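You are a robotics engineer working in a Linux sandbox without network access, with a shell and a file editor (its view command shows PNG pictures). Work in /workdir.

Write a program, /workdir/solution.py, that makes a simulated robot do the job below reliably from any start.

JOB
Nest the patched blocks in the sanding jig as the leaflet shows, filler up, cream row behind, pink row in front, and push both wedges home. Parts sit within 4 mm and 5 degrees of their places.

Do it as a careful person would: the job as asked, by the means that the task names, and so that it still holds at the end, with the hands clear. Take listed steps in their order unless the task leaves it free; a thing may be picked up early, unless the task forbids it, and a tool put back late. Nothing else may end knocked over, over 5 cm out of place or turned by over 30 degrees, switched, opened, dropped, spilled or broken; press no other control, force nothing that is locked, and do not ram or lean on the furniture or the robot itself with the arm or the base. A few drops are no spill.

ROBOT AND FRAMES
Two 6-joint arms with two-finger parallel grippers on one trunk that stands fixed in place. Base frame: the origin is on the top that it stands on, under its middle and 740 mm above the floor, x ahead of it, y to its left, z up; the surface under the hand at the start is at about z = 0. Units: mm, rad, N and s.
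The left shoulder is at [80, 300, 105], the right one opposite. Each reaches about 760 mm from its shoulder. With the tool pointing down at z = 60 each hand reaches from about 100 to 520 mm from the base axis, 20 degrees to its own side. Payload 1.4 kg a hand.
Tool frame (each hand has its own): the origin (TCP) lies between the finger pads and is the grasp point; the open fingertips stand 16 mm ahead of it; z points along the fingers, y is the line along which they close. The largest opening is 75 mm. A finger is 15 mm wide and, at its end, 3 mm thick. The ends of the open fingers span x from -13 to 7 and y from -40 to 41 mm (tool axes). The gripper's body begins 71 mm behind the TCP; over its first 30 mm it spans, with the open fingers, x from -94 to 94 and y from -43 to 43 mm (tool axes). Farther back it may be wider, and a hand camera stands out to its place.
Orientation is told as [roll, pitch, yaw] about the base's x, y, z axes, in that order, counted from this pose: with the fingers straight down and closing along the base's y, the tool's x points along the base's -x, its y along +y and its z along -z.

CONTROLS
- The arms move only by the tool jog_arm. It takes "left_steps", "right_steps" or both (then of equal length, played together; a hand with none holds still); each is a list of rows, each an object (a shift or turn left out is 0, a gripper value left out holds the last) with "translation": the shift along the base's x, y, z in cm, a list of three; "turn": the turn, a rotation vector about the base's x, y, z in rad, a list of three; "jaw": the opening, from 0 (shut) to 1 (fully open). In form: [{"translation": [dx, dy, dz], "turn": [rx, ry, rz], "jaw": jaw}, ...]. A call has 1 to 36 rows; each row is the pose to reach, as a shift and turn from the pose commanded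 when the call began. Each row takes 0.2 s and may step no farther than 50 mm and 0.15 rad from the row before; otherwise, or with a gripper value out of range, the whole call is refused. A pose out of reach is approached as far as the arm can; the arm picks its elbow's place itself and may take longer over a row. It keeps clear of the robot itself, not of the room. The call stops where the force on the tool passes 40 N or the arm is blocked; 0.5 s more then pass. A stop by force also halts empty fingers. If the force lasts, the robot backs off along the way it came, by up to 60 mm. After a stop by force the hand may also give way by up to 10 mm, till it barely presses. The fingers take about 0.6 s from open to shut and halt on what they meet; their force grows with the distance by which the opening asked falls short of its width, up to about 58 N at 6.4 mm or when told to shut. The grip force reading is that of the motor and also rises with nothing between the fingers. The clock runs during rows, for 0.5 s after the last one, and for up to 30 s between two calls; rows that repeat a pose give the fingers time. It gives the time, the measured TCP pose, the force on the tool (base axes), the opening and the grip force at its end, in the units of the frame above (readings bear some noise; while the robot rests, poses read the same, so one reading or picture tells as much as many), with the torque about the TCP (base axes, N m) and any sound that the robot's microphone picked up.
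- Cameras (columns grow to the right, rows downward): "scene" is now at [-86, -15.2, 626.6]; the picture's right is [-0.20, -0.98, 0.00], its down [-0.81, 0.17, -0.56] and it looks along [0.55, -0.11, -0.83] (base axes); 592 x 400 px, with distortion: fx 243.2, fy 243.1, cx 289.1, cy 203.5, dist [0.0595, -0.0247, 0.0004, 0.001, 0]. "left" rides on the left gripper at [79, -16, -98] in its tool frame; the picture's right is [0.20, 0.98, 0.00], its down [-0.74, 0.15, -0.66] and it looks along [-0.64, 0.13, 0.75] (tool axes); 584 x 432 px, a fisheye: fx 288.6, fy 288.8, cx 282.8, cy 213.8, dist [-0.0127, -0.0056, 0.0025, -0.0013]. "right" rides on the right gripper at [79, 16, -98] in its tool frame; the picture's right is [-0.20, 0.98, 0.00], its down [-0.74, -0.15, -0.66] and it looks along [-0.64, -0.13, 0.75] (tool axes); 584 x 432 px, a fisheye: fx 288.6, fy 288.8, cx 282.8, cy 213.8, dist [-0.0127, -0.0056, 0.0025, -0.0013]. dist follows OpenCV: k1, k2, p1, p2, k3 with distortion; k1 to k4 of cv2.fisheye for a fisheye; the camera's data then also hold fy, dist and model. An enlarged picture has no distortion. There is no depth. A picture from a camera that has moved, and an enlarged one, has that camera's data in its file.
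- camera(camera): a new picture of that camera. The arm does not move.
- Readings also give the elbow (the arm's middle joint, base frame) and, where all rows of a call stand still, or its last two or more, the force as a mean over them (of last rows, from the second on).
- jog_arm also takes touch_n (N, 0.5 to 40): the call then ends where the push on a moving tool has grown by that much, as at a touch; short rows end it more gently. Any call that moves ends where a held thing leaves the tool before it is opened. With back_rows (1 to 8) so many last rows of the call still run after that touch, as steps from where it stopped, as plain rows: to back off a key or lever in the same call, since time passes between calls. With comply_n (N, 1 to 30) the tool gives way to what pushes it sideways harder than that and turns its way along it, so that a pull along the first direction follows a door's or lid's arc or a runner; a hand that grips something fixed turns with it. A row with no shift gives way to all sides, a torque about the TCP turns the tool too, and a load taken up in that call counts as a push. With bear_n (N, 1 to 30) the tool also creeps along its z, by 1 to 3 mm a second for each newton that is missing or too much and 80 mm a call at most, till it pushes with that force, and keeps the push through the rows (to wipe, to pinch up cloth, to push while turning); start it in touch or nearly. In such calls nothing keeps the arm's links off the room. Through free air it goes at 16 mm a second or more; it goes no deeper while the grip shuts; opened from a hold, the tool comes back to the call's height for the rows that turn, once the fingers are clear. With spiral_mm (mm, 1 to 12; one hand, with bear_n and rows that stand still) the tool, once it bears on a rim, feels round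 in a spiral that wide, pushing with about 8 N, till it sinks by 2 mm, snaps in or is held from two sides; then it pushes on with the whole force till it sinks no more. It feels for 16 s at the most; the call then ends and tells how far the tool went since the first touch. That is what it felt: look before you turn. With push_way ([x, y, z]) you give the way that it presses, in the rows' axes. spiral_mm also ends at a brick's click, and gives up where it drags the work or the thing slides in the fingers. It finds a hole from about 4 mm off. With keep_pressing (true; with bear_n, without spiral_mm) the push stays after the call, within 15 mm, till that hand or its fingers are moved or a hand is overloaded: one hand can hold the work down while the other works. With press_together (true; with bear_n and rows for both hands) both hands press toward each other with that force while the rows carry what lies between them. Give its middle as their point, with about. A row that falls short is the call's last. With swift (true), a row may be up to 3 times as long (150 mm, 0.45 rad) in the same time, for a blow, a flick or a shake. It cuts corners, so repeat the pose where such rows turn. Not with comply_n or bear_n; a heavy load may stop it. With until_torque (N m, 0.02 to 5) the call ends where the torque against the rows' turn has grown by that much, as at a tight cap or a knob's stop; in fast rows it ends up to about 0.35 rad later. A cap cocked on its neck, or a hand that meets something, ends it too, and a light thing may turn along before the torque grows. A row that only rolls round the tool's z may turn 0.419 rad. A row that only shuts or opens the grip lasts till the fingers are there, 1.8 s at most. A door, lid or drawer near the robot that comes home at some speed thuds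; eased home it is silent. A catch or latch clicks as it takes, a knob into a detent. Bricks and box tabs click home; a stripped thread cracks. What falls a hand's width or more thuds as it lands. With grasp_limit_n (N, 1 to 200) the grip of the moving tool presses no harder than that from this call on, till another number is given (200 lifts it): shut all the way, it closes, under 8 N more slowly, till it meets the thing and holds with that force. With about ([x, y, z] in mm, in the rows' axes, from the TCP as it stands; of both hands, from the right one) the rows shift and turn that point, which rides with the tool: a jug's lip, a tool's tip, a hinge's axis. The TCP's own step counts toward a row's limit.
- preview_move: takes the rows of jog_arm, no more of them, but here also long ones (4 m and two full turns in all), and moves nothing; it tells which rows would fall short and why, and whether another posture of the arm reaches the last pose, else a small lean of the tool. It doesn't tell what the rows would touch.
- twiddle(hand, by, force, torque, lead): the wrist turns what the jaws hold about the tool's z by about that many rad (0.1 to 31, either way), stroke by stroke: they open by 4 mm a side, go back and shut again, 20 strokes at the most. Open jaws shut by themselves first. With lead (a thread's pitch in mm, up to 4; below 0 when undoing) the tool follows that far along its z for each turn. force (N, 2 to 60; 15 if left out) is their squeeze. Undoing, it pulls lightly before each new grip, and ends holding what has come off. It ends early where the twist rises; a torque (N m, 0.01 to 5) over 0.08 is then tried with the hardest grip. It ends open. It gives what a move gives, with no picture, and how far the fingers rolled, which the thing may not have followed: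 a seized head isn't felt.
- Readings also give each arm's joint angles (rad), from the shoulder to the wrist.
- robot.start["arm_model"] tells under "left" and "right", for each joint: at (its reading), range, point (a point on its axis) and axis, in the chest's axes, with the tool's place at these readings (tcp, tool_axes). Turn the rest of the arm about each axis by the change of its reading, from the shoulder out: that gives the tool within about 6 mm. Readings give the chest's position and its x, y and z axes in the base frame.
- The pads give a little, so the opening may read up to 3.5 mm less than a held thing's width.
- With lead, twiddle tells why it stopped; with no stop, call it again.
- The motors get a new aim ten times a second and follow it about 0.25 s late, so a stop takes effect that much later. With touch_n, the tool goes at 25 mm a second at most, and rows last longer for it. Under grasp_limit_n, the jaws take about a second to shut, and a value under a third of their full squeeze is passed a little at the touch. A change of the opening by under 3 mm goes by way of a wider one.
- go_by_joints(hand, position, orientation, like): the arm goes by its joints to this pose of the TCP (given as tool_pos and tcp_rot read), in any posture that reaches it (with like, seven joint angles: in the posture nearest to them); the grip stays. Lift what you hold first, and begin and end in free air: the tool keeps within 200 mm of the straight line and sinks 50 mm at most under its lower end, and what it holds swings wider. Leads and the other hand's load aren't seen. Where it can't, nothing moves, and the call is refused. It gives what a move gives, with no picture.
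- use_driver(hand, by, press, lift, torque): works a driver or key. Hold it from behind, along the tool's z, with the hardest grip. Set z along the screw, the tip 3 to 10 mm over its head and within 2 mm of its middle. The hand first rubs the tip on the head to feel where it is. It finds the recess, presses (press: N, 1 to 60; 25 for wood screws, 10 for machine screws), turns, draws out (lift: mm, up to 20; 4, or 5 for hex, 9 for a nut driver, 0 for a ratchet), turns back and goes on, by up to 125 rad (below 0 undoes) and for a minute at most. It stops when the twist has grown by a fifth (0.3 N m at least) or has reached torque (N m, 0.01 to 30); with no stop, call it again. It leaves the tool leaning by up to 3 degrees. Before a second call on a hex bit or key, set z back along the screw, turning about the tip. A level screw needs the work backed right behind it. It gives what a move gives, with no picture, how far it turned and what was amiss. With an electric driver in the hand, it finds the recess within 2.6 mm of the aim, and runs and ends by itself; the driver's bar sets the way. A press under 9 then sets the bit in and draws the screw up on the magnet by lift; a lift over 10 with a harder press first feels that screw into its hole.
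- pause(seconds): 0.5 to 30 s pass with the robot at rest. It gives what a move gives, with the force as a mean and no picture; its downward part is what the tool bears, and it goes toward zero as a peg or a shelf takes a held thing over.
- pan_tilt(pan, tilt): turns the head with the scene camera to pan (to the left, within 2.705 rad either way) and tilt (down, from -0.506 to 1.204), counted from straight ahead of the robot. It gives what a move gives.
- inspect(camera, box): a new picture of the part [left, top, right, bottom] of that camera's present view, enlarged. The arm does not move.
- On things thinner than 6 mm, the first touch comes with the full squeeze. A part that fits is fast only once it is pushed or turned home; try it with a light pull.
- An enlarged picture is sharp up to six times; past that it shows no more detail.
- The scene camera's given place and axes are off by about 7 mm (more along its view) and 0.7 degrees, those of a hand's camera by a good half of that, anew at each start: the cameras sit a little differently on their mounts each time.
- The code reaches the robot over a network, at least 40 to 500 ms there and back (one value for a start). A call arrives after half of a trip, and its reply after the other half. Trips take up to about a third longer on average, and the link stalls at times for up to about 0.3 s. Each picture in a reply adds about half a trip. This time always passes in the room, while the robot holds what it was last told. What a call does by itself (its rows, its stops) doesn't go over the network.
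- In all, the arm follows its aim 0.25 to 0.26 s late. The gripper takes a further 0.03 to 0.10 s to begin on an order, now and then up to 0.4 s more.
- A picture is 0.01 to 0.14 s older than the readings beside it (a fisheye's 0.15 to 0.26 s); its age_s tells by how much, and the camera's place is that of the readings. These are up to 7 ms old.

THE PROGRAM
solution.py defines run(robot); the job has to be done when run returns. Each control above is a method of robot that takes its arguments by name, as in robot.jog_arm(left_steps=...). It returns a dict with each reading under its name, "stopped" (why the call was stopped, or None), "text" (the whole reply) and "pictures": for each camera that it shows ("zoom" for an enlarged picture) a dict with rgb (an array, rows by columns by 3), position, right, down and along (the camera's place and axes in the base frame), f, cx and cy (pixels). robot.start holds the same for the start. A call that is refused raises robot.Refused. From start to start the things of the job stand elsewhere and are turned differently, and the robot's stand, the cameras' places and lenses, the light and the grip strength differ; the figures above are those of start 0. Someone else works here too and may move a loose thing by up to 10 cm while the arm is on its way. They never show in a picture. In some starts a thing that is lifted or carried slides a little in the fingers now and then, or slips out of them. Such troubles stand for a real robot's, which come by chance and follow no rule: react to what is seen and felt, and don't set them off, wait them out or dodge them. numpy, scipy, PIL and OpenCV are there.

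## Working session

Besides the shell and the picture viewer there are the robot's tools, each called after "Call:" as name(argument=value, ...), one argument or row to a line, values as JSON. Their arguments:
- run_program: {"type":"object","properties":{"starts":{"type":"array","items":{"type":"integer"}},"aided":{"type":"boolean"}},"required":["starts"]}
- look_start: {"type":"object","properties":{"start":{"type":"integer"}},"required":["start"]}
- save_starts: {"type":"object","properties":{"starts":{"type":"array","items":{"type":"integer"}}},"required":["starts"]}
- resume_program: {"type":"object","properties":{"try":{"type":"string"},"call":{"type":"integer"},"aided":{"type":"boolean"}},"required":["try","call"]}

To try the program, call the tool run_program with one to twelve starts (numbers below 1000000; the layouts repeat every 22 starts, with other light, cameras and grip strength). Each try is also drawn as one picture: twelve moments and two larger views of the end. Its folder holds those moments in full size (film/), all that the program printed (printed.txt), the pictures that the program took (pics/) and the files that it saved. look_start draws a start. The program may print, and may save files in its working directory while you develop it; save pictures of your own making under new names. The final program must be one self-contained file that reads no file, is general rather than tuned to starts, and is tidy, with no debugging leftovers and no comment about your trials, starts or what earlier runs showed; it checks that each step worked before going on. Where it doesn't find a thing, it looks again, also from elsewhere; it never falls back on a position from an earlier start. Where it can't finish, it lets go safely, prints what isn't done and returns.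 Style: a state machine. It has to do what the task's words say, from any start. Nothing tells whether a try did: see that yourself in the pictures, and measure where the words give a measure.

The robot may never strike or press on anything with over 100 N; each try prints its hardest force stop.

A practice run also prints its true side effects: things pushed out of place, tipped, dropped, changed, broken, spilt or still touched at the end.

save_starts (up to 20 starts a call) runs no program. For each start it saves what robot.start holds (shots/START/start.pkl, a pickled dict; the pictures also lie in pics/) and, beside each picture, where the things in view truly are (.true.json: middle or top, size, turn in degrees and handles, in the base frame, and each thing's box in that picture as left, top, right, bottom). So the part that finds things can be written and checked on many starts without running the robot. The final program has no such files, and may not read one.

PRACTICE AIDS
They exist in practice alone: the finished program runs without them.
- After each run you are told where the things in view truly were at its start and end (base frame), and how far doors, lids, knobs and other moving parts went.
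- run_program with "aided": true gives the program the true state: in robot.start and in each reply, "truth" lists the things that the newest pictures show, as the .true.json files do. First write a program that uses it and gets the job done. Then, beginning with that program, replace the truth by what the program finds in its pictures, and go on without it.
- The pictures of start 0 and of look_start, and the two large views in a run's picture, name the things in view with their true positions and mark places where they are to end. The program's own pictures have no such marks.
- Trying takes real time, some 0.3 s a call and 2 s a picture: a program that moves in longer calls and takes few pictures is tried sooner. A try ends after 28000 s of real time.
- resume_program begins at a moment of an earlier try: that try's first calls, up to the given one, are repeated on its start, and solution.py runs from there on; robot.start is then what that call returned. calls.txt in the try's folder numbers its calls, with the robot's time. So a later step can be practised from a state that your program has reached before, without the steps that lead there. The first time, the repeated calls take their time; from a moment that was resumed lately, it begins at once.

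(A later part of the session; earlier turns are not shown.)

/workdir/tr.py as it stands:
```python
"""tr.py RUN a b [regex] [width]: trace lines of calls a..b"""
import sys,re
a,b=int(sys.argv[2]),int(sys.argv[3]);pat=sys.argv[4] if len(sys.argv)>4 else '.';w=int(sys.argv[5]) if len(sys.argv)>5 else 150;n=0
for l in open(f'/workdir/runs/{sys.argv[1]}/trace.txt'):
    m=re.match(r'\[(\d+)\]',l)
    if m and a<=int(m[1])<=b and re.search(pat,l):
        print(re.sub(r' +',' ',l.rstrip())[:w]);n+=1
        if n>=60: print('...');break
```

Call:
run_program(
  starts=[20,21,59,60,63,54,33,30,25,26,34,35],
)

```text
start 20: the program ran to its end; ended at 740 s after 352 calls; force stops 0; side effects: none; picture: runs/021_start20/film.png
truly, at the start (base frame, mm): patched cream block middle [124.0, 64.0, 16.0], turned 6.0 degrees; patched cream block middle [154.0, -431.0, 16.0], turned 78.0 degrees; patched cream block middle [346.0, 315.0, 16.0], turned -147.0 degrees; patched cream block middle [356.0, -336.0, 16.0], turned -78.0 degrees; patched cream block middle [439.0, 195.0, 16.0], turned 104.0 degrees; patched cream block middle [466.0, -471.0, 16.0], turned -91.0 degrees; patched pink block middle [248.0, -366.0, 16.0], turned -135.0 degrees; patched pink block middle [127.0, 175.0, 16.0], turned 111.0 degrees; patched pink block middle [330.0, -523.0, 16.0], turned -76.0 degrees; patched pink block middle [283.0, 165.0, 16.0], turned 111.0 degrees; patched pink block middle [435.0, -340.0, 16.0], turned 76.0 degrees; patched pink block middle [458.0, 350.0, 16.0], turned -88.0 degrees; clamp bar middle [199.0, -106.0, 10.0], turned -91.0 degrees; clamp bar middle [242.0, -79.0, 10.0], turned -90.0 degrees; red wedge middle [513.0, 190.0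, 12.0], turned -94.0 degrees; red wedge middle [570.0, -361.0, 12.0], turned 168.0 degrees
truly, at the end (base frame, mm): patched cream block middle [462.0, -16.0, 34.0], turned -90.0 degrees; patched cream block middle [462.0, -164.0, 34.0], turned 90.0 degrees; patched cream block middle [462.0, 35.0, 34.0], turned 90.0 degrees; patched cream block middle [462.0, -115.0, 34.0], turned -90.0 degrees; patched cream block middle [462.0, -66.0, 34.0], turned 90.0 degrees; patched cream block middle [462.0, -215.0, 34.0], turned -90.0 degrees; patched pink block middle [406.0, -117.0, 34.0], turned -90.0 degrees; patched pink block middle [406.0, -65.0, 34.0], turned 90.0 degrees; patched pink block middle [406.0, -166.0, 34.0], turned 90.0 degrees; patched pink block middle [406.0, 35.0, 34.0], turned 90.0 degrees; patched pink block middle [406.0, -215.0, 34.0], turned -90.0 degrees; patched pink block middle [406.0, -15.0, 34.0], turned -90.0 degrees; clamp bar middle [378.0, -91.0, 28.0], turned -90.0 degrees; clamp bar middle [434.0, -89.0, 28.0], turned -90.0 degrees; red wedge middle [349.0, 7.0, 30.0], turned -90.0 degrees; red wedge middle [349.0, -163.0, 30.0], turned -90.0 degrees
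trouble: the cream block is not where it was
done: all parts sit in their places
calls 353 real 1501 cpu 134

start 21: the program ran to its end; ended at 955 s after 421 calls; force stops 0; side effects: none; picture: runs/021_start21/film.png
truly, at the start (base frame, mm): patched cream block middle [223.0, 273.0, 16.0], turned -79.0 degrees; patched cream block middle [149.0, -264.0, 16.0], turned 73.0 degrees; patched cream block middle [337.0, 489.0, 16.0], turned -123.0 degrees; patched cream block middle [361.0, -183.0, 16.0], turned -90.0 degrees; patched cream block middle [436.0, 326.0, 16.0], turned 96.0 degrees; patched cream block middle [501.0, -327.0, 16.0], turned -79.0 degrees; patched pink block middle [237.0, -262.0, 16.0], turned -122.0 degrees; patched pink block middle [131.0, 448.0, 16.0], turned 56.0 degrees; patched pink block middle [381.0, -361.0, 16.0], turned -38.0 degrees; patched pink block middle [297.0, 295.0, 16.0], turned 113.0 degrees; patched pink block middle [444.0, -185.0, 16.0], turned 100.0 degrees; patched pink block middle [483.0, 486.0, 16.0], turned -97.0 degrees; clamp bar middle [186.0, 26.0, 10.0], turned -85.0 degrees; clamp bar middle [238.0, 39.0, 10.0], turned -91.0 degrees; red wedge middle [506.0, 358.0, 12.0], turned -93.0 degrees; red wedge middle [529.0, -182.0, 12.0], turned -81.0 degrees
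truly, at the end (base frame, mm): patched cream block middle [462.0, 185.0, 34.0], turned 90.0 degrees; patched cream block middle [462.0, -15.0, 34.0], turned 90.0 degrees; patched cream block middle [462.0, 84.0, 34.0], turned 90.0 degrees; patched cream block middle [462.0, 34.0, 34.0], turned -90.0 degrees; patched cream block middle [462.0, 136.0, 34.0], turned -90.0 degrees; patched cream block middle [462.0, -65.0, 34.0], turned -90.0 degrees; patched pink block middle [406.0, 34.0, 34.0], turned -90.0 degrees; patched pink block middle [406.0, 136.0, 34.0], turned -90.0 degrees; patched pink block middle [406.0, -15.0, 34.0], turned 90.0 degrees; patched pink block middle [406.0, 185.0, 34.0], turned 90.0 degrees; patched pink block middle [406.0, -64.0, 34.0], turned -90.0 degrees; patched pink block middle [406.0, 86.0, 34.0], turned 90.0 degrees; clamp bar middle [434.0, 59.0, 28.0], turned -90.0 degrees; clamp bar middle [378.0, 61.0, 28.0], turned -90.0 degrees; red wedge middle [349.0, 158.0, 30.0], turned -90.0 degrees; red wedge middle [349.0, -12.0, 30.0], turned -90.0 degrees
trouble: the left arm was stopped: stopped in row 8 (left hand): the held thing left the tool; the commanded pose is now the measured one
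trouble: the left arm was stopped: stopped in row 9 (left hand): the held thing left the tool; the commanded pose is now the measured one
trouble: the right arm has no free way
done: all parts sit in their places
calls 422 real 1773 cpu 164

start 59: the program ran to its end; ended at 1915 s after 698 calls; force stops 0; side effects: none; picture: runs/021_start59/film.png
truly, at the start (base frame, mm): patched cream block middle [474.0, 445.0, 16.0], turned 36.0 degrees; patched cream block middle [89.0, 70.0, 16.0], turned 57.0 degrees; patched cream block middle [229.0, -51.0, 16.0], turned -124.0 degrees; patched cream block middle [666.0, 289.0, 16.0], turned 54.0 degrees; patched cream block middle [260.0, -223.0, 16.0], turned -156.0 degrees; patched pink block middle [138.0, 3.0, 16.0], turned -151.0 degrees; patched pink block middle [613.0, 496.0, 16.0], turned 73.0 degrees; patched pink block middle [70.0, -86.0, 16.0], turned -112.0 degrees; patched pink block middle [648.0, 373.0, 16.0], turned 50.0 degrees; patched pink block middle [343.0, -131.0, 16.0], turned -152.0 degrees; patched pink block middle [790.0, 376.0, 16.0], turned -133.0 degrees; clamp bar middle [247.0, 310.0, 10.0], turned 33.0 degrees; clamp bar middle [306.0, 222.0, 10.0], turned -131.0 degrees; red wedge middle [771.0, 228.0, 12.0], turned -111.0 degrees; red wedge middle [396.0, -238.0, 12.0], turned 72.0 degrees; leaflet middle [671.0, -108.0, 133.0], turned -131.0 degrees
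truly, at the end (base frame, mm): patched cream block middle [564.0, 123.0, 34.0], turned -135.0 degrees; patched cream block middle [457.0, 16.0, 34.0], turned 45.0 degrees; patched cream block middle [529.0, 88.0, 34.0], turned 45.0 degrees; patched cream block middle [599.0, 158.0, 34.0], turned 45.0 degrees; patched cream block middle [492.0, 51.0, 34.0], turned -135.0 degrees; patched cream block middle [422.0, -19.0, 34.0], turned -135.0 degrees; patched pink block middle [489.0, 127.0, 34.0], turned 45.0 degrees; patched pink block middle [417.0, 55.0, 34.0], turned 45.0 degrees; patched pink block middle [453.0, 91.0, 34.0], turned -135.0 degrees; patched pink block middle [559.0, 197.0, 34.0], turned 45.0 degrees; patched pink block middle [383.0, 21.0, 34.0], turned -135.0 degrees; patched pink block middle [525.0, 163.0, 34.0], turned -135.0 degrees; clamp bar middle [451.0, 129.0, 28.0], turned -135.0 degrees; clamp bar middle [490.0, 88.0, 28.0], turned -135.0 degrees; red wedge middle [380.0, 98.0, 30.0], turned -135.0 degrees; red wedge middle [500.0, 218.0, 30.0], turned -135.0 degrees
trouble: the wedge didn't follow the fingers
done: all parts sit in their places
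calls 699 real 3314 cpu 298

start 60: the program ran to its end; ended at 1526 s after 711 calls; force stops 0; side effects: none; picture: runs/021_start60/film.png
truly, at the start (base frame, mm): patched cream block middle [526.0, 422.0, 16.0], turned -126.0 degrees; patched cream block middle [48.0, -82.0, 16.0], turned 44.0 degrees; patched cream block middle [742.0, 461.0, 16.0], turned -149.0 degrees; patched cream block middle [232.0, -38.0, 16.0], turned -120.0 degrees; patched cream block middle [685.0, 305.0, 16.0], turned 61.0 degrees; patched cream block middle [325.0, -251.0, 16.0], turned -39.0 degrees; patched pink block middle [132.0, -4.0, 16.0], turned -131.0 degrees; patched pink block middle [633.0, 518.0, 16.0], turned 72.0 degrees; patched pink block middle [182.0, -147.0, 16.0], turned -69.0 degrees; patched pink block middle [599.0, 331.0, 16.0], turned 51.0 degrees; patched pink block middle [335.0, -138.0, 16.0], turned 54.0 degrees; patched pink block middle [829.0, 353.0, 16.0], turned 148.0 degrees; clamp bar middle [329.0, 259.0, 10.0], turned -136.0 degrees; clamp bar middle [257.0, 336.0, 10.0], turned -139.0 degrees; red wedge middle [727.0, 186.0, 12.0], turned -109.0 degrees; red wedge middle [402.0, -179.0, 12.0], turned -137.0 degrees
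truly, at the end (base frame, mm): patched cream block middle [493.0, 53.0, 34.0], turned -135.0 degrees; patched cream block middle [564.0, 123.0, 34.0], turned -135.0 degrees; patched cream block middle [529.0, 88.0, 34.0], turned 45.0 degrees; patched cream block middle [598.0, 157.0, 34.0], turned 45.0 degrees; patched cream block middle [421.0, -19.0, 34.0], turned -135.0 degrees; patched cream block middle [456.0, 14.0, 34.0], turned 45.0 degrees; patched pink block middle [489.0, 129.0, 34.0], turned 44.0 degrees; patched pink block middle [559.0, 197.0, 34.0], turned 45.0 degrees; patched pink block middle [381.0, 21.0, 34.0], turned -135.0 degrees; patched pink block middle [417.0, 57.0, 34.0], turned 45.0 degrees; patched pink block middle [524.0, 163.0, 34.0], turned -135.0 degrees; patched pink block middle [839.0, 360.0, 16.0], turned 144.0 degrees; clamp bar middle [329.0, 259.0, 10.0], turned -136.0 degrees; clamp bar middle [490.0, 89.0, 28.0], turned 45.0 degrees; red wedge middle [522.0, 0.0, 12.0], turned -110.0 degrees; red wedge middle [402.0, -179.0, 12.0], turned -137.0 degrees
trouble: the cream block is not where it was
trouble: the pink block didn't follow the fingers
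trouble: the pink block didn't follow the fingers
trouble: the pink block didn't follow the fingers
trouble: the pink block didn't follow the fingers
trouble: the left arm is held back
trouble: the left arm doesn't reach
trouble: no part in sight can be brought to be the pink block 4 from the left
trouble: no part in sight can be brought to be the pink block 4 from the left
trouble: no part in sight can be brought to be the pink block 4 from the left
trouble: no part in sight can be brought to be the pink block 4 from the left
trouble: no part in sight can be brought to be the pink block 4 from the left
trouble: no part in sight can be brought to be the pink block 4 from the left
trouble: no part in sight can be brought to be the pink block 4 from the left
trouble: no part in sight can be brought to be the pink block 4 from the left
trouble: no part in sight can be brought to be the pink block 4 from the left
trouble: no part in sight can be brought to be the pink block 4 from the left
not done: pink block 4 from the left, front bar, left wedge, right wedge
calls 712 real 2814 cpu 352

start 63: the program ran to its end; ended at 1518 s after 627 calls; force stops 0; side effects: none; picture: runs/021_start63/film.png
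truly, at the start (base frame, mm): patched cream block middle [120.0, -40.0, 16.0], turned -21.0 degrees; patched cream block middle [437.0, -471.0, 16.0], turned 136.0 degrees; patched cream block middle [139.0, 122.0, 16.0], turned -89.0 degrees; patched cream block middle [585.0, -321.0, 16.0], turned -27.0 degrees; patched cream block middle [303.0, 112.0, 16.0], turned 141.0 degrees; patched cream block middle [775.0, -375.0, 16.0], turned -47.0 degrees; patched pink block middle [525.0, -371.0, 16.0], turned -67.0 degrees; patched pink block middle [43.0, 79.0, 16.0], turned 140.0 degrees; patched pink block middle [231.0, 64.0, 16.0], turned 148.0 degrees; patched pink block middle [687.0, -313.0, 16.0], turned 145.0 degrees; patched pink block middle [255.0, 234.0, 16.0], turned -17.0 degrees; clamp bar middle [285.0, -294.0, 10.0], turned -32.0 degrees; clamp bar middle [320.0, -170.0, 10.0], turned -44.0 degrees; red wedge middle [410.0, 175.0, 12.0], turned -72.0 degrees; red wedge middle [727.0, -216.0, 12.0], turned -53.0 degrees; leaflet middle [724.0, 53.0, 133.0], turned -51.0 degrees
truly, at the end (base frame, mm): patched cream block middle [549.0, -107.0, 34.0], turned 135.0 degrees; patched cream block middle [583.0, -142.0, 34.0], turned -45.0 degrees; patched cream block middle [444.0, -3.0, 34.0], turned -45.0 degrees; patched cream block middle [479.0, -38.0, 34.0], turned 135.0 degrees; patched cream block middle [408.0, 33.0, 34.0], turned 135.0 degrees; patched cream block middle [514.0, -73.0, 34.0], turned -45.0 degrees; patched pink block middle [510.0, -148.0, 34.0], turned 135.0 degrees; patched pink block middle [476.0, -113.0, 34.0], turned -45.0 degrees; patched pink block middle [545.0, -183.0, 34.0], turned -45.0 degrees; patched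 pink block middle [368.0, -6.0, 34.0], turned 135.0 degrees; patched pink block middle [438.0, -75.0, 34.0], turned 135.0 degrees; patched pink block middle [403.0, -41.0, 34.0], turned -45.0 degrees; clamp bar middle [437.0, -114.0, 28.0], turned 135.0 degrees; clamp bar middle [476.0, -74.0, 28.0], turned 135.0 degrees; red wedge middle [347.0, -66.0, 30.0], turned -45.0 degrees; red wedge middle [468.0, -186.0, 30.0], turned -45.0 degrees
trouble: the right arm was stopped: stopped in row 9 (right hand): the held thing left the tool; the commanded pose is now the measured one
trouble: the right arm doesn't reach
trouble: the right arm was stopped: stopped in row 8 (right hand): the held thing left the tool; the commanded pose is now the measured one
done: all parts sit in their places
calls 628 real 2672 cpu 260

start 54: the program ran to its end; ended at 934 s after 441 calls; force stops 0; side effects: none; picture: runs/021_start54/film.png
truly, at the start (base frame, mm): patched cream block middle [230.0, 176.0, 16.0], turned -46.0 degrees; patched cream block middle [149.0, -488.0, 16.0], turned 84.0 degrees; patched cream block middle [362.0, 332.0, 16.0], turned -110.0 degrees; patched cream block middle [319.0, -326.0, 16.0], turned 75.0 degrees; patched cream block middle [419.0, 184.0, 16.0], turned 111.0 degrees; patched cream block middle [429.0, -491.0, 16.0], turned -79.0 degrees; patched pink block middle [209.0, -345.0, 16.0], turned -35.0 degrees; patched pink block middle [210.0, 301.0, 16.0], turned 150.0 degrees; patched pink block middle [286.0, -456.0, 16.0], turned -60.0 degrees; patched pink block middle [337.0, 157.0, 16.0], turned 96.0 degrees; patched pink block middle [399.0, -331.0, 16.0], turned 81.0 degrees; patched pink block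 middle [502.0, 341.0, 16.0], turned -109.0 degrees; clamp bar middle [92.0, -11.0, 10.0], turned 94.0 degrees; clamp bar middle [208.0, -116.0, 10.0], turned -73.0 degrees; red wedge middle [532.0, 192.0, 12.0], turned -106.0 degrees; red wedge middle [534.0, -368.0, 12.0], turned -71.0 degrees
truly, at the end (base frame, mm): patched cream block middle [462.0, -116.0, 34.0], turned -90.0 degrees; patched cream block middle [462.0, -14.0, 34.0], turned -90.0 degrees; patched cream block middle [462.0, 35.0, 34.0], turned 90.0 degrees; patched cream block middle [462.0, -165.0, 34.0], turned 90.0 degrees; patched cream block middle [462.0, -65.0, 34.0], turned 90.0 degrees; patched cream block middle [462.0, -214.0, 34.0], turned -90.0 degrees; patched pink block middle [406.0, -114.0, 34.0], turned -90.0 degrees; patched pink block middle [406.0, -63.0, 34.0], turned 90.0 degrees; patched pink block middle [406.0, -215.0, 34.0], turned -90.0 degrees; patched pink block middle [406.0, -166.0, 34.0], turned 90.0 degrees; patched pink block middle [406.0, -14.0, 34.0], turned -90.0 degrees; patched pink block middle [406.0, 35.0, 34.0], turned 90.0 degrees; clamp bar middle [434.0, -89.0, 28.0], turned 90.0 degrees; clamp bar middle [378.0, -91.0, 28.0], turned -90.0 degrees; red wedge middle [349.0, -162.0, 30.0], turned -90.0 degrees; red wedge middle [349.0, 8.0, 30.0], turned -90.0 degrees
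trouble: the right arm doesn't reach
trouble: the hand doesn't get over the cream block
done: all parts sit in their places
calls 442 real 1805 cpu 157

start 33: the program ran to its end; ended at 747 s after 339 calls; force stops 0; side effects: none; picture: runs/021_start33/film.png
truly, at the start (base frame, mm): patched cream block middle [217.0, 544.0, 16.0], turned -88.0 degrees; patched cream block middle [230.0, -147.0, 16.0], turned 53.0 degrees; patched cream block middle [314.0, 666.0, 16.0], turned -103.0 degrees; patched cream block middle [339.0, 5.0, 16.0], turned -67.0 degrees; patched cream block middle [435.0, 548.0, 16.0], turned 80.0 degrees; patched cream block middle [456.0, -127.0, 16.0], turned -91.0 degrees; patched pink block middle [134.0, 62.0, 16.0], turned 179.0 degrees; patched pink block middle [222.0, 650.0, 16.0], turned 120.0 degrees; patched pink block middle [355.0, -164.0, 16.0], turned -30.0 degrees; patched pink block middle [315.0, 543.0, 16.0], turned 127.0 degrees; patched pink block middle [416.0, -10.0, 16.0], turned 77.0 degrees; patched pink block middle [442.0, 691.0, 16.0], turned 14.0 degrees; clamp bar middle [132.0, 451.0, 10.0], turned 91.0 degrees; clamp bar middle [231.0, 258.0, 10.0], turned -99.0 degrees; red wedge middle [547.0, 545.0, 12.0], turned -126.0 degrees; red wedge middle [491.0, -18.0, 12.0], turned -92.0 degrees
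truly, at the end (base frame, mm): patched cream block middle [462.0, 383.0, 34.0], turned 90.0 degrees; patched cream block middle [462.0, 185.0, 34.0], turned 90.0 degrees; patched cream block middle [462.0, 234.0, 34.0], turned -90.0 degrees; patched cream block middle [462.0, 334.0, 34.0], turned -90.0 degrees; patched cream block middle [462.0, 136.0, 34.0], turned -90.0 degrees; patched cream block middle [462.0, 285.0, 34.0], turned 90.0 degrees; patched pink block middle [406.0, 235.0, 34.0], turned -90.0 degrees; patched pink block middle [406.0, 286.0, 34.0], turned 90.0 degrees; patched pink block middle [406.0, 135.0, 34.0], turned -90.0 degrees; patched pink block middle [406.0, 335.0, 34.0], turned -90.0 degrees; patched pink block middle [406.0, 185.0, 34.0], turned 90.0 degrees; patched pink block middle [406.0, 385.0, 34.0], turned 90.0 degrees; clamp bar middle [378.0, 261.0, 28.0], turned 90.0 degrees; clamp bar middle [434.0, 261.0, 28.0], turned 90.0 degrees; red wedge middle [349.0, 358.0, 30.0], turned -90.0 degrees; red wedge middle [349.0, 188.0, 30.0], turned -90.0 degrees
done: all parts sit in their places
calls 340 real 1483 cpu 136

start 30: the program ran to its end; ended at 831 s after 421 calls; force stops 0; side effects: none; picture: runs/021_start30/film.png
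truly, at the start (base frame, mm): patched cream block middle [194.0, 394.0, 16.0], turned -113.0 degrees; patched cream block middle [237.0, -217.0, 16.0], turned 94.0 degrees; patched cream block middle [325.0, 560.0, 16.0], turned -109.0 degrees; patched cream block middle [342.0, -82.0, 16.0], turned -68.0 degrees; patched cream block middle [421.0, 403.0, 16.0], turned 103.0 degrees; patched cream block middle [496.0, -252.0, 16.0], turned -78.0 degrees; patched pink block middle [160.0, -91.0, 16.0], turned 154.0 degrees; patched pink block middle [172.0, 533.0, 16.0], turned 49.0 degrees; patched pink block middle [319.0, -217.0, 16.0], turned -62.0 degrees; patched pink block middle [324.0, 407.0, 16.0], turned 81.0 degrees; patched pink block middle [465.0, -136.0, 16.0], turned 88.0 degrees; patched pink block middle [461.0, 590.0, 16.0], turned -3.0 degrees; clamp bar middle [204.0, 157.0, 10.0], turned 87.0 degrees; clamp bar middle [267.0, 142.0, 10.0], turned -94.0 degrees; red wedge middle [509.0, 458.0, 12.0], turned -65.0 degrees; red wedge middle [548.0, -72.0, 12.0], turned -104.0 degrees
truly, at the end (base frame, mm): patched cream block middle [462.0, 234.0, 34.0], turned -90.0 degrees; patched cream block middle [462.0, 84.0, 34.0], turned 90.0 degrees; patched cream block middle [462.0, 284.0, 34.0], turned 90.0 degrees; patched cream block middle [462.0, 35.0, 34.0], turned -90.0 degrees; patched cream block middle [462.0, 133.0, 34.0], turned -90.0 degrees; patched cream block middle [462.0, 182.0, 34.0], turned 90.0 degrees; patched pink block middle [406.0, 284.0, 34.0], turned 90.0 degrees; patched pink block middle [406.0, 235.0, 34.0], turned -90.0 degrees; patched pink block middle [406.0, 35.0, 34.0], turned -90.0 degrees; patched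 pink block middle [406.0, 186.0, 34.0], turned 90.0 degrees; patched pink block middle [406.0, 84.0, 34.0], turned 90.0 degrees; patched pink block middle [406.0, 135.0, 34.0], turned -90.0 degrees; clamp bar middle [378.0, 161.0, 28.0], turned 90.0 degrees; clamp bar middle [434.0, 161.0, 28.0], turned 90.0 degrees; red wedge middle [349.0, 258.0, 30.0], turned -90.0 degrees; red wedge middle [349.0, 87.0, 30.0], turned -90.0 degrees
trouble: the middle bar doesn't go in
done: all parts sit in their places
calls 422 real 1668 cpu 138

start 25: the program ran to its end; ended at 1181 s after 422 calls; force stops 0; side effects: none; picture: runs/021_start25/film.png
truly, at the start (base frame, mm): patched cream block middle [240.0, 338.0, 16.0], turned -69.0 degrees; patched cream block middle [223.0, -334.0, 16.0], turned 83.0 degrees; patched cream block middle [350.0, 489.0, 16.0], turned 118.0 degrees; patched cream block middle [364.0, -208.0, 16.0], turned -88.0 degrees; patched cream block middle [422.0, 323.0, 16.0], turned -119.0 degrees; patched cream block middle [513.0, -362.0, 16.0], turned -115.0 degrees; patched pink block middle [212.0, -208.0, 16.0], turned -158.0 degrees; patched pink block middle [134.0, 420.0, 16.0], turned 75.0 degrees; patched pink block middle [330.0, -374.0, 16.0], turned -23.0 degrees; patched pink block middle [334.0, 299.0, 16.0], turned 97.0 degrees; patched pink block middle [428.0, -190.0, 16.0], turned 99.0 degrees; patched pink block middle [514.0, 443.0, 16.0], turned 130.0 degrees; clamp bar middle [156.0, 142.0, 10.0], turned 83.0 degrees; clamp bar middle [249.0, 48.0, 10.0], turned -80.0 degrees; red wedge middle [525.0, 332.0, 12.0], turned -132.0 degrees; red wedge middle [534.0, -160.0, 12.0], turned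 -99.0 degrees
truly, at the end (base frame, mm): patched cream block middle [462.0, 85.0, 34.0], turned 90.0 degrees; patched cream block middle [462.0, -15.0, 34.0], turned 90.0 degrees; patched cream block middle [462.0, 184.0, 34.0], turned 90.0 degrees; patched cream block middle [462.0, -64.0, 34.0], turned -90.0 degrees; patched cream block middle [462.0, 135.0, 34.0], turned -90.0 degrees; patched cream block middle [462.0, 35.0, 34.0], turned -90.0 degrees; patched pink block middle [406.0, 87.0, 34.0], turned 90.0 degrees; patched pink block middle [406.0, 35.0, 34.0], turned -90.0 degrees; patched pink block middle [406.0, -15.0, 34.0], turned 90.0 degrees; patched pink block middle [406.0, 136.0, 34.0], turned -90.0 degrees; patched pink block middle [406.0, -65.0, 34.0], turned -90.0 degrees; patched pink block middle [406.0, 185.0, 34.0], turned 90.0 degrees; clamp bar middle [378.0, 60.0, 28.0], turned 90.0 degrees; clamp bar middle [434.0, 59.0, 28.0], turned -90.0 degrees; red wedge middle [349.0, -13.0, 30.0], turned -90.0 degrees; red wedge middle [349.0, 157.0, 30.0], turned -90.0 degrees
trouble: the cream block is not where it was
trouble: the left arm has no free way
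done: all parts sit in their places
calls 423 real 2057 cpu 190

start 26: the program ran to its end; ended at 849 s after 368 calls; force stops 0; side effects: none; picture: runs/021_start26/film.png
truly, at the start (base frame, mm): patched cream block middle [155.0, 7.0, 16.0], turned 5.0 degrees; patched cream block middle [164.0, -633.0, 16.0], turned 97.0 degrees; patched cream block middle [335.0, 185.0, 16.0], turned -118.0 degrees; patched cream block middle [345.0, -496.0, 16.0], turned -53.0 degrees; patched cream block middle [431.0, 25.0, 16.0], turned 95.0 degrees; patched cream block middle [439.0, -674.0, 16.0], turned -85.0 degrees; patched pink block middle [186.0, -504.0, 16.0], turned -138.0 degrees; patched pink block middle [245.0, 86.0, 16.0], turned 74.0 degrees; patched pink block middle [300.0, -590.0, 16.0], turned -19.0 degrees; patched pink block middle [345.0, 4.0, 16.0], turned -145.0 degrees; patched pink block middle [449.0, -496.0, 16.0], turned 76.0 degrees; patched pink block middle [496.0, 128.0, 16.0], turned -104.0 degrees; clamp bar middle [163.0, -217.0, 10.0], turned -83.0 degrees; clamp bar middle [277.0, -237.0, 10.0], turned -92.0 degrees; red wedge middle [519.0, 17.0, 12.0], turned 135.0 degrees; red wedge middle [544.0, -530.0, 12.0], turned 113.0 degrees
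truly, at the end (base frame, mm): patched cream block middle [462.0, -316.0, 34.0], turned 90.0 degrees; patched cream block middle [462.0, -365.0, 34.0], turned -90.0 degrees; patched cream block middle [462.0, -166.0, 34.0], turned -90.0 degrees; patched cream block middle [462.0, -267.0, 34.0], turned -90.0 degrees; patched cream block middle [462.0, -216.0, 34.0], turned 90.0 degrees; patched cream block middle [462.0, -116.0, 34.0], turned 90.0 degrees; patched pink block middle [406.0, -365.0, 34.0], turned -90.0 degrees; patched pink block middle [406.0, -214.0, 34.0], turned 90.0 degrees; patched pink block middle [406.0, -115.0, 34.0], turned 90.0 degrees; patched pink block middle [406.0, -315.0, 34.0], turned 90.0 degrees; patched pink block middle [406.0, -263.0, 34.0], turned -90.0 degrees; patched pink block middle [406.0, -165.0, 34.0], turned -90.0 degrees; clamp bar middle [378.0, -240.0, 28.0], turned 90.0 degrees; clamp bar middle [434.0, -240.0, 28.0], turned 90.0 degrees; red wedge middle [349.0, -312.0, 30.0], turned -90.0 degrees; red wedge middle [349.0, -143.0, 30.0], turned -90.0 degrees
trouble: the wedge is not where it was
done: all parts sit in their places
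calls 369 real 1685 cpu 144

start 34: the program ran to its end; ended at 938 s after 447 calls; force stops 0; side effects: none; picture: runs/021_start34/film.png
truly, at the start (base frame, mm): patched cream block middle [210.0, 316.0, 16.0], turned -65.0 degrees; patched cream block middle [222.0, -354.0, 16.0], turned 55.0 degrees; patched cream block middle [360.0, 502.0, 16.0], turned -91.0 degrees; patched cream block middle [355.0, -224.0, 16.0], turned -73.0 degrees; patched cream block middle [409.0, 313.0, 16.0], turned 94.0 degrees; patched cream block middle [441.0, -375.0, 16.0], turned -89.0 degrees; patched pink block middle [201.0, -234.0, 16.0], turned -102.0 degrees; patched pink block middle [197.0, 466.0, 16.0], turned 96.0 degrees; patched pink block middle [331.0, -359.0, 16.0], turned -66.0 degrees; patched pink block middle [344.0, 310.0, 16.0], turned 88.0 degrees; patched pink block middle [429.0, -205.0, 16.0], turned 106.0 degrees; patched pink block middle [497.0, 458.0, 16.0], turned -46.0 degrees; clamp bar middle [198.0, 77.0, 10.0], turned -90.0 degrees; clamp bar middle [260.0, 24.0, 10.0], turned -98.0 degrees; red wedge middle [516.0, 334.0, 12.0], turned -90.0 degrees; red wedge middle [507.0, -187.0, 12.0], turned -80.0 degrees
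truly, at the end (base frame, mm): patched cream block middle [462.0, 185.0, 34.0], turned 90.0 degrees; patched cream block middle [462.0, -65.0, 34.0], turned -90.0 degrees; patched cream block middle [462.0, 86.0, 34.0], turned 90.0 degrees; patched cream block middle [462.0, 35.0, 34.0], turned -90.0 degrees; patched cream block middle [462.0, 136.0, 34.0], turned -90.0 degrees; patched cream block middle [462.0, -15.0, 34.0], turned 90.0 degrees; patched pink block middle [406.0, 36.0, 34.0], turned -90.0 degrees; patched pink block middle [406.0, 185.0, 34.0], turned 90.0 degrees; patched pink block middle [406.0, -16.0, 34.0], turned 90.0 degrees; patched pink block middle [406.0, 88.0, 34.0], turned 90.0 degrees; patched pink block middle [406.0, -65.0, 34.0], turned -90.0 degrees; patched pink block middle [406.0, 136.0, 34.0], turned -90.0 degrees; clamp bar middle [378.0, 61.0, 28.0], turned -90.0 degrees; clamp bar middle [434.0, 60.0, 28.0], turned -90.0 degrees; red wedge middle [349.0, 155.0, 30.0], turned -90.0 degrees; red wedge middle [349.0, -13.0, 30.0], turned -90.0 degrees
trouble: the front bar doesn't go in
done: all parts sit in their places
calls 448 real 1841 cpu 154

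start 35: the program ran to its end; ended at 942 s after 421 calls; force stops 0; side effects: none; picture: runs/021_start35/film.png
truly, at the start (base frame, mm): patched cream block middle [255.0, 143.0, 16.0], turned -75.0 degrees; patched cream block middle [241.0, -529.0, 16.0], turned 63.0 degrees; patched cream block middle [336.0, 247.0, 16.0], turned -120.0 degrees; patched cream block middle [344.0, -406.0, 16.0], turned -80.0 degrees; patched cream block middle [428.0, 128.0, 16.0], turned 86.0 degrees; patched cream block middle [455.0, -541.0, 16.0], turned -81.0 degrees; patched pink block middle [196.0, -422.0, 16.0], turned -109.0 degrees; patched pink block middle [244.0, 282.0, 16.0], turned 110.0 degrees; patched pink block middle [340.0, -536.0, 16.0], turned 140.0 degrees; patched pink block middle [337.0, 134.0, 16.0], turned 115.0 degrees; patched pink block middle [406.0, -410.0, 16.0], turned 85.0 degrees; patched pink block middle [454.0, 284.0, 16.0], turned -101.0 degrees; clamp bar middle [152.0, -76.0, 10.0], turned 103.0 degrees; clamp bar middle [240.0, -115.0, 10.0], turned -92.0 degrees; red wedge middle [517.0, 127.0, 12.0], turned 142.0 degrees; red wedge middle [517.0, -406.0, 12.0], turned -65.0 degrees
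truly, at the end (base frame, mm): patched cream block middle [462.0, -64.0, 34.0], turned -90.0 degrees; patched cream block middle [462.0, -264.0, 34.0], turned -90.0 degrees; patched cream block middle [462.0, -15.0, 34.0], turned 90.0 degrees; patched cream block middle [462.0, -164.0, 34.0], turned -90.0 degrees; patched cream block middle [462.0, -114.0, 34.0], turned 90.0 degrees; patched cream block middle [462.0, -215.0, 34.0], turned 90.0 degrees; patched pink block middle [406.0, -265.0, 34.0], turned -90.0 degrees; patched pink block middle [406.0, -15.0, 34.0], turned 90.0 degrees; patched pink block middle [406.0, -215.0, 34.0], turned 90.0 degrees; patched pink block middle [406.0, -114.0, 34.0], turned 90.0 degrees; patched pink block middle [406.0, -165.0, 34.0], turned -90.0 degrees; patched pink block middle [406.0, -65.0, 34.0], turned -90.0 degrees; clamp bar middle [434.0, -141.0, 28.0], turned -90.0 degrees; clamp bar middle [378.0, -141.0, 28.0], turned -90.0 degrees; red wedge middle [349.0, -43.0, 30.0], turned -90.0 degrees; red wedge middle [349.0, -212.0, 30.0], turned -90.0 degrees
trouble: the front bar doesn't go in
done: all parts sit in their places
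calls 422 real 1790 cpu 148
```

```bash
cd /workdir && ls runs/021_start60 && grep -E "PLAN|TROUBLE" runs/021_start60/trace.txt | sed -E 's/ +/ /g' | cut -c1-190 | head -40; ls start0 start0/pics; cat start0/pics/000_scene.json | head -c 1500
```

```text
calls.txt
film
film.png
log.pkl
pics
printed.txt
solution.py
trace.txt
[31] PLAN None approach left cream [-256.5 260.7 -80.67] [-385. 245. -120.] 51.80 [ 0.23 494.17 31.98 0.72 -0. -0.26] [ 0.47 424.54 31.98 -0.21 0. -0.26]
[34] TROUBLE the cream block is not where it was
[47] PLAN None Side left pink [-248.57 403.12 116.45] [ 0.3 655.14 26.1 1.61 -0.7 -0. ] [ 0.32 550.84 26.1 1.59 -0.7 -0. ] [-303.84 319.78 116.45]
[63] PLAN None approach left pink [-140.53 246.72 95.67] [-420. 245. 60.] 51.80 [ 0.03 551.85 31.81 0.85 0. -0.52] [ 0.56 412.53 31.81 -0.29 0. -0.52]
[77] PLAN None Side left cream [-60.96 290.31 105.61] [ -0.04 670.99 26.1 1.61 -0.7 0. ] [ 0.04 579.43 26.1 1.53 -0.7 0. ] [-157.27 263.39 105.61]
[93] PLAN None Edge left wedge [ 52.81 234.78 -63.88] [ -0.16 708.14 23.14 1.55 -0.87 -0. ] [ -0.26 658.45 23.14 1.65 -0.87 -0. ] [ 47.4 154.96 -63.88]
[111] PLAN None Top left wedge [ 41.33 156.98 -62.29] [ -0.3 638.22 26.84 1.6 -0.7 -0. ] [ -0.45 619.46 26.85 1.76 -0.7 -0. ] [ 63.34 59.43 -62.29]
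[129] PLAN None Side left wedge [ 54.79 118.44 -65.75] [ -0.24 655.51 26.1 1.48 -0.7 0. ] [ -0.39 623.5 26.1 1.64 -0.7 0. ] [ 70.87 19.74 -65.75]
[149] PLAN None Side left wedge [ 81.24 22.6 -62.54] [ -0.48 651.83 26.1 1.56 -0.7 -0. ] [ -0.56 592.4 26.1 1.65 -0.7 0. ] [ 40.9 -40.63 -62.54]
[167] PLAN None approach left pink [-301.72 319.58 117.9 ] [-315. 280. 60.] 51.80 [ 0.35 524.68 31.99 0.92 0. -0.44] [ 0.36 480.68 31.99 -0.1 0. -0.44]
[183] PLAN None Edge left cream [-131.48 440.41 -104.12] [ 0.22 728.18 26.19 1.56 -1.05 0. ] [ 0.22 625.84 26.19 1.57 -1.05 0. ] [-180.15 353.05 -104.12]
[203] PLAN None approach left cream [-179.45 354.99 -105.96] [-315. -245. -150.] 51.80 [ 0.2 610.03 31.05 0.3 -0. -0.7 ] [ -1.2 212.91 31.05 0.94 0. -0.7 ]
[217] PLAN None Side left cream [-156.36 262.08 106.64] [ 0.03 578.98 28.02 1.62 -0.35 -0. ] [ 0.12 503.4 28.02 1.53 -0.35 -0. ] [-237.8 237.73 106.64]
[233] PLAN None approach left cream [-240.93 234.94 107. ] [ -70. -280. -90.] 51.80 [ 0.17 481.76 31.98 0.91 0. -0.26] [ -1.03 461.19 31.98 -1.32 0. -0.26]
[249] PLAN None Edge left pink [ 6.71 426.15 -166.25] [ 0.03 772.37 20.42 -1.98 1.31 0. ] [ 0.16 731.68 20.42 -2.11 1.31 0. ] [ -89.29 454.12 -166.25]
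[266] TROUBLE the pink block didn't follow the fingers
[266] PLAN None Edge left pink [ 6.81 426.49 -165.94] [ 0.03 772.8 20.42 -1.98 1.31 -0. ] [ 0.16 731.61 20.42 -2.11 1.31 -0. ] [ -89.34 453.95 -165.94]
[284] TROUBLE the pink block didn't follow the fingers
[284] PLAN None Top left pink [ 7.34 430.11 -163.59] [ 0.08 768.15 20.42 -1.59 1.31 -0. ] [ 0.19 705.69 20.42 -1.7 1.31 -0. ] [ -92.63 427.65 -163.59]
[302] TROUBLE the pink block didn't follow the fingers
[302] PLAN None Top left pink [ 7.61 434.51 -164.92] [ 0.08 772.41 20.42 1.99 -1.31 -0. ] [ 0.19 711.99 20.42 1.88 -1.31 -0. ] [ -92.39 434.36 -164.92]
[319] TROUBLE the pink block didn't follow the fingers
[319] PLAN None Top left pink [ 7.41 434.82 -165.68] [ 0.08 772.79 20.42 1.99 -1.31 -0. ] [ 0.19 713.52 20.42 1.88 -1.31 -0. ] [ -92.59 436. -165.68]
[325] TROUBLE the left arm is held back
[336] PLAN middle bar approach left bar [-386.31 9.69 85.47] [-47.5 0. -90. ] 36 [ 0.14 218.21 24.76 0.57 -0. 0.26] [ -0.46 496.76 42.76 -1.9 0. 0.26]
[356] PLAN cream block 1 from the left approach left cream [-138.93 -272.72 -74.6 ] [-18. 124.65 90. ] 51.80 [ -1.06 391. 38.5 2.11 -0. 0.61] [ -0.27 573.47 56.5 -2.09 0. 0.61]
[373] PLAN cream block 2 from the left approach left cream [-315.66 -243.63 -149.8 ] [-18. 75.35 -90. ] 51.80 [ -1.2 212.17 38.88 -2.2 0. 0.52] [ -0.35 549.82 56.88 -2. 0. 0.52]
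[376] TROUBLE the left arm doesn't reach
[390] PLAN None approach right cream [-238.18 -434.12 88.75] [-175. -280. 90.] 51.80 [ 1.54 211.47 31.63 -0.78 0. 0.17] [ 1.05 318.31 31.63 -0.26 -0. 0.17]
[406] PLAN cream block 2 from the left approach left cream [-174.52 -280.81 90.25] [-18. 75.35 -90. ] 51.80 [ -1.1 359.81 38.88 1.88 0. 0.52] [ -0.35 549.82 56.88 -2. 0. 0.52]
[423] PLAN cream block 6 from the left approach right cream [ -71.38 -279.37 -89.68] [ -18. -124.65 -90. ] 51.80 [ 0.71 303.65 39.48 0.08 -0. -0.26] [ 0.62 463.65 57.48 0.16 -0. -0.26]
[440] PLAN cream block 5 from the left approach right cream [ 77.52 -357.94 5.84] [-18. -75.35 90. ] 51.80 [ 0.15 283.17 39.49 -0.84 -0. -0.44] [ 0.64 513.98 57.49 0.15 -0. -0.44]
[455] PLAN None approach left cream [-224.1 169.68 -81.26] [-140. -280. -120.] 51.80 [ 0.06 441.88 31.45 0.88 -0. -0.09] [ -1.09 394.44 31.45 1.35 0. -0.09]
[471] PLAN cream block 4 from the left approach right cream [-141.26 -279.22 -120.19] [-18. -26.05 -90. ] 51.80 [ 0.95 307.89 38.99 -0.69 -0. -0.61] [ 0.65 561.14 56.99 0.13 -0. -0.61]
[490] PLAN cream block 3 from the left approach left cream [-315.66 -243.63 -149.8 ] [-18. 24.85 90. ] 51.80 [ -1.15 220.05 38.88 0.89 -0. 0.52] [ -0.43 531.86 56.88 -1.92 0. 0.52]
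[518] PLAN pink block 6 from the left approach right pink [ -97.29 -385.19 -23.57] [ -74. -124.65 -90. ] 51.80 [ 0.79 199.82 39.48 1.16 -0. -0.26] [ 0.74 458. 57.48 0.04 -0. -0.26]
[539] PLAN pink block 5 from the left approach left pink [-421.64 243.39 60.56] [-74. -75.35 90. ] 51.80 [ 0.55 416.57 39.48 -0.28 -0. -0.26] [ -0.59 451.69 57.48 1.38 -0. -0.26]
[556] PLAN pink block 1 from the left approach left pink [-315.49 279.08 60.03] [-74. 124.65 90. ] 51.80 [ 0.36 478.78 39.31 -0.1 -0. -0.52] [ -0.22 524.55 57.31 1.01 -0. -0.52]
[571] PLAN pink block 2 from the left approach left pink [ 4.47 -270.38 98.74] [-74. 75.35 -90. ] 51.80 [ -0.98 530.56 39.26 1.92 0. 0.35] [ -0.3 500.45 57.26 -2.05 0. 0.35]
[590] PLAN pink block 3 from the left approach left pink [-234.05 -319.48 -86.17] [-74. 26.05 90. ] 51.80 [ -1.28 320.8 39.26 2.13 -0. 0.26] [ -0.39 479.96 57.26 -1.96 0. 0.26]
start0:
pics

start0/pics:
000_left.json
000_left.png
000_right.json
000_right.png
000_scene.json
000_scene.png
{"position": [-86.0, -15.2, 626.6], "right": [-0.2017, -0.9795, 0.0], "down": [-0.8119, 0.1672, -0.5593], "along": [0.5478, -0.1128, -0.8289], "f": 243.2, "cx": 289.1, "cy": 203.5, "fy": 243.1, "dist": [0.0595, -0.0247, 0.0004, 0.001, 0], "model": "radial", "age_s": 0.032}
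```

View /workdir/runs/021_start60/film.png

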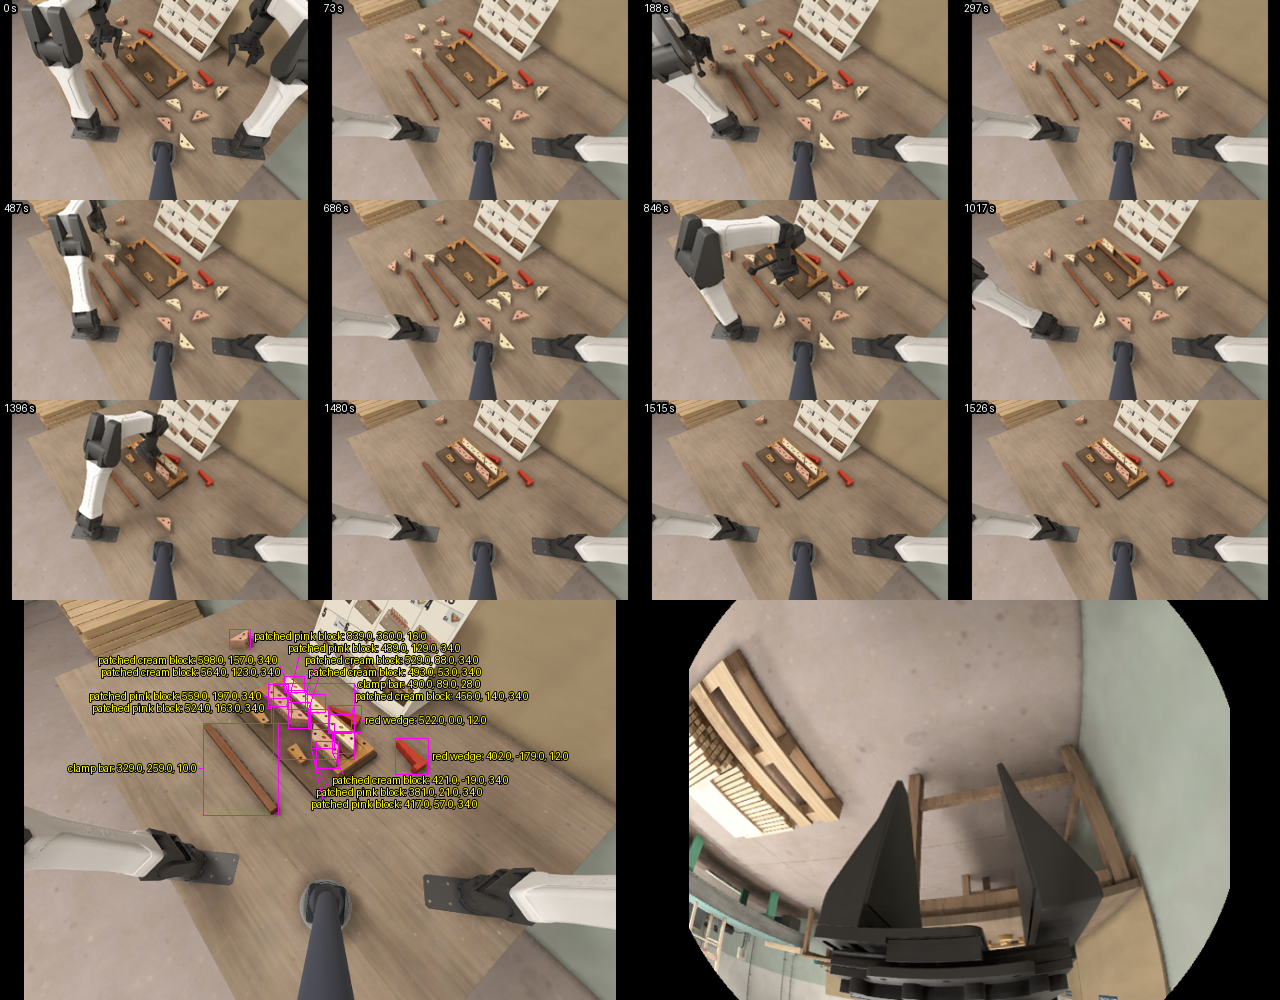

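```bash
cd /workdir && python3 tr.py 021_start60 249 326 "send|locate|track pink \[ *[0-9]|TROUBLE" 200
```

```text
[249] locate left 0.96 763.87 [-0.14 -0.04 -0.92 0.02 -0.15 0.14] exp [1.2 1.12 0.77] left [0.15 0.17 0.13 0.05 0.04 0.05]
[250] send left 23 0 {} None [-0.46 0.44 1.52 0.22 0.09 0.26] [0.0, 0.5, 1.0] 0.10
[251] locate left 0.00 0.00 [ 0. 0. 0. 0. 0. -0.] exp [1.14 1.16 1.06] left [1.75 1.65 1.52 0.33 0.42 0.34]
[251] locate left 1.00 79.30 [-0.34 -1.26 1.57 -0.15 -0.28 0.05] exp [1.14 1.16 1.06] left [0.76 0.84 0.79 0.3 0.24 0.28]
[251] track pink [ 6.56 426.15 -166.59] [-0.11 0.11 -0.35] 1.00 79.30
[252] send left 11 None {'touch_n': 12.0} None [ 1.19 0.07 6.47 -0.13 -1.14 0.21] [3.4, 0.2, 0.2] 0.10
[253] send left 15 None {'touch_n': 12.0} stopped in row 4 (left hand): the force on the tool changed [ 50.18 -84.48 26.64 -0.82 -5.32 -0.28] [-0.6, -0.6, -0.4] 0.10
[254] send left 9 None {} None [ 0.33 -0.04 -2.46 0.02 0.49 0.06] [4.8, 1.6, -1.3] 0.10
[255] send left 36 0.10 {} None [-0.63 2.1 -1.56 -0.18 -0.74 -0.5 ] [-1.6, 3.2, 1.7] 0.10
[256] send left 6 0.10 {} None [ 0.88 0.55 -1.85 -0.04 -0.62 -0.43] [-2.3, 1.1, 0.9] 0.10
[266] track pink [ 4.47 -270.38 98.74] [-0. 0.01 -0.01] 0.96 283.16
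[266] TROUBLE the pink block didn't follow the fingers
[267] send left 36 0 {} None [-2.78 2.64 -3.57 0.18 1.22 0.45] [-6.9, -1.5, 0.2] 0.10
[268] send left 7 0 {} None [-0.8 1.2 -1.08 0.37 0.98 0.53] [-4.9, -1.4, 1.0] 0.10
[269] locate left 0.00 0.00 [ 0. 0. 0. 0. -0. 0.] exp [1.04 1.07 0.78] left [1.61 1.55 1.26 0.32 0.37 0.34]
[269] locate left 1.00 79.30 [-0.79 -1.39 0.34 -0.14 -0.04 0.05] exp [1.04 1.07 0.78] left [0.77 0.85 0.78 0.3 0.24 0.28]
[269] track pink [ 6.69 426.49 -166.19] [-0.09 0.09 -0.25] 1.00 79.30
[270] send left 11 None {'touch_n': 12.0} None [0.18 0.41 1.45 0.25 0.64 0.55] [1.7, 0.3, 0.9] 0.10
[271] send left 15 None {'touch_n': 12.0} stopped in row 4 (left hand): the force on the tool changed [ 51.82 -80.97 33.68 -0.59 -5.33 0.4 ] [-7.3, -0.4, 1.0] 0.10
[272] send left 9 None {} None [-0.51 0.55 -6.02 0.08 0.77 0.13] [2.3, 0.3, -2.4] 0.10
[273] send left 36 0.10 {} None [-0.62 1.67 -4.2 -0.14 -0.86 -0.51] [-0.5, -0.7, -0.2] 0.10
[274] send left 6 0.10 {} None [-1.47 -0.2 -4.59 0.16 -0.78 -0.74] [-2.1, 2.2, 1.1] 0.10
[284] track pink [ 4.47 -270.38 98.74] [-0. -0. 0.] 0.96 283.16
[284] TROUBLE the pink block didn't follow the fingers
[285] send left 36 0 {} None [ 1.38 0.55 -0.52 0.02 0.5 0.52] [2.3, 0.4, 1.6] 0.10
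[286] send left 5 0 {} None [-0.75 1.21 -3.72 -0.01 1.02 0.53] [-3.9, 0.0, 1.2] 0.10
[287] locate left 0.00 0.00 [ 0. 0. 0. -0. 0. 0.] exp [1.03 1.09 0.72] left [1.54 1.62 1.21 0.32 0.35 0.33]
[287] locate left 1.00 110.62 [-0.38 -0.37 0.03 -0. -0.01 0.04] exp [1.03 1.09 0.72] left [0.83 0.61 0.74 0.27 0.23 0.23]
[287] track pink [ 7.36 430.11 -163.63] [ 0.01 -0.02 -0.04] 1.00 110.62
[288] send left 11 None {'touch_n': 12.0} None [ 3.09 1.61 13.74 0.54 -1.88 0.4 ] [-0.4, -0.7, 3.7] 0.10
[289] send left 15 None {'touch_n': 12.0} stopped in row 5 (left hand): the force on the tool changed [ 67.45 -52.02 53.74 1.63 -10.41 0.04] [-6.2, -1.5, 0.2] 0.10
[290] send left 9 None {} None [ 0.83 -0.35 -3.13 -0.02 0.51 0.01] [3.2, 1.1, -1.8] 0.10
[291] send left 36 0.10 {} None [-0.14 1.03 -0.79 -0.12 -0.21 -0.72] [0.3, -0.2, 0.2] 0.10
[292] send left 3 0.10 {} None [ 0.83 0.19 -1.83 -0.23 -0.17 -0.77] [-2.7, 2.0, 0.1] 0.10
[302] track pink [ 4.47 -270.38 98.74] [ 0. 0. -0.] 0.96 283.16
[302] TROUBLE the pink block didn't follow the fingers
[303] send left 36 0 {} None [ 0.95 -1.13 -0.41 0.59 0.27 -0.47] [-4.2, -0.3, 0.7] 0.10
[304] send left 1 0 {} None [ 0.95 -1.03 -0.41 0.59 0.27 -0.47] [-4.9, 0.4, 0.4] 0.10
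[305] locate left 0.00 0.00 [ 0. -0. 0. 0. 0. -0.] exp [1. 1.05 0.75] left [1.54 1.5 1.22 0.31 0.34 0.31]
[305] locate left 0.94 144.70 [-0.24 -0.14 0.68 0.07 0.04 -0.06] exp [1. 1.05 0.75] left [0.63 0.6 0.71 0.24 0.23 0.22]
[305] track pink [ 7.62 434.52 -164.85] [ 0.02 -0. 0.07] 0.94 144.70
[306] send left 11 None {'touch_n': 12.0} None [ 5.33 -1.53 14.7 0.43 -3.35 -0.37] [4.8, 0.7, 1.8] 0.10
[307] send left 15 None {'touch_n': 12.0} stopped in row 5 (left hand): the force on the tool changed [ 67.52 -60.25 57.96 -0.17 -11.94 -0.8 ] [-8.6, -0.9, 2.4] 0.10
[308] send left 9 None {} None [ 0.23 0.16 -7.94 -0.1 0.97 -0.07] [-0.2, 0.2, -0.6] 0.10
[309] send left 35 0.10 {} None [ 0.92 2.25 -1.41 -0.62 0.59 -0.27] [-1.7, 1.9, 0.8] 0.10
[319] track pink [ 4.47 -270.38 98.74] [-0. 0. 0.] 0.97 283.16
[319] TROUBLE the pink block didn't follow the fingers
[320] send left 36 0 {} None [-0.21 1.29 -2.9 -0.07 1.53 0.01] [-4.9, -0.3, 1.5] 0.10
[321] send left 1 0 {} None [-0.21 1.29 -2.9 -0.07 1.53 0.01] [-4.4, -0.4, -0.1] 0.10
[322] locate left 0.00 0.00 [-0. -0. 0. -0. 0. 0.] exp [0.98 1.01 0.7 ] left [1.51 1.46 1.16 0.31 0.33 0.31]
[322] locate left 0.93 144.70 [-0.5 -0.89 0.27 0.04 0.03 -0.07] exp [0.98 1.01 0.7 ] left [0.61 0.59 0.69 0.23 0.23 0.22]
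[322] track pink [ 7.41 434.83 -165.63] [0.02 0. 0.04] 0.93 144.70
[323] send left 11 None {'touch_n': 12.0} None [ 3.2 1.33 12.7 0.13 -2.16 0.38] [2.9, -0.6, 1.8] 0.10
[324] send left 15 None {'touch_n': 12.0} stopped in row 4 (left hand): the force on the tool changed [ 69.72 -57.75 57.73 -0.04 -11.52 0.88] [-7.0, -1.3, 2.9] 0.10
[325] send left 9 None {} None [ -0.77 -0.14 -18.75 -0.27 3.03 -0.06] [0.4, -0.2, -2.4] 0.10
[325] TROUBLE the left arm is held back
[326] send left 35 0.10 {} None [ 0.47 2.78 -2.97 -0.74 0.49 -0.28] [-2.0, 1.8, 1.4] 0.10
```

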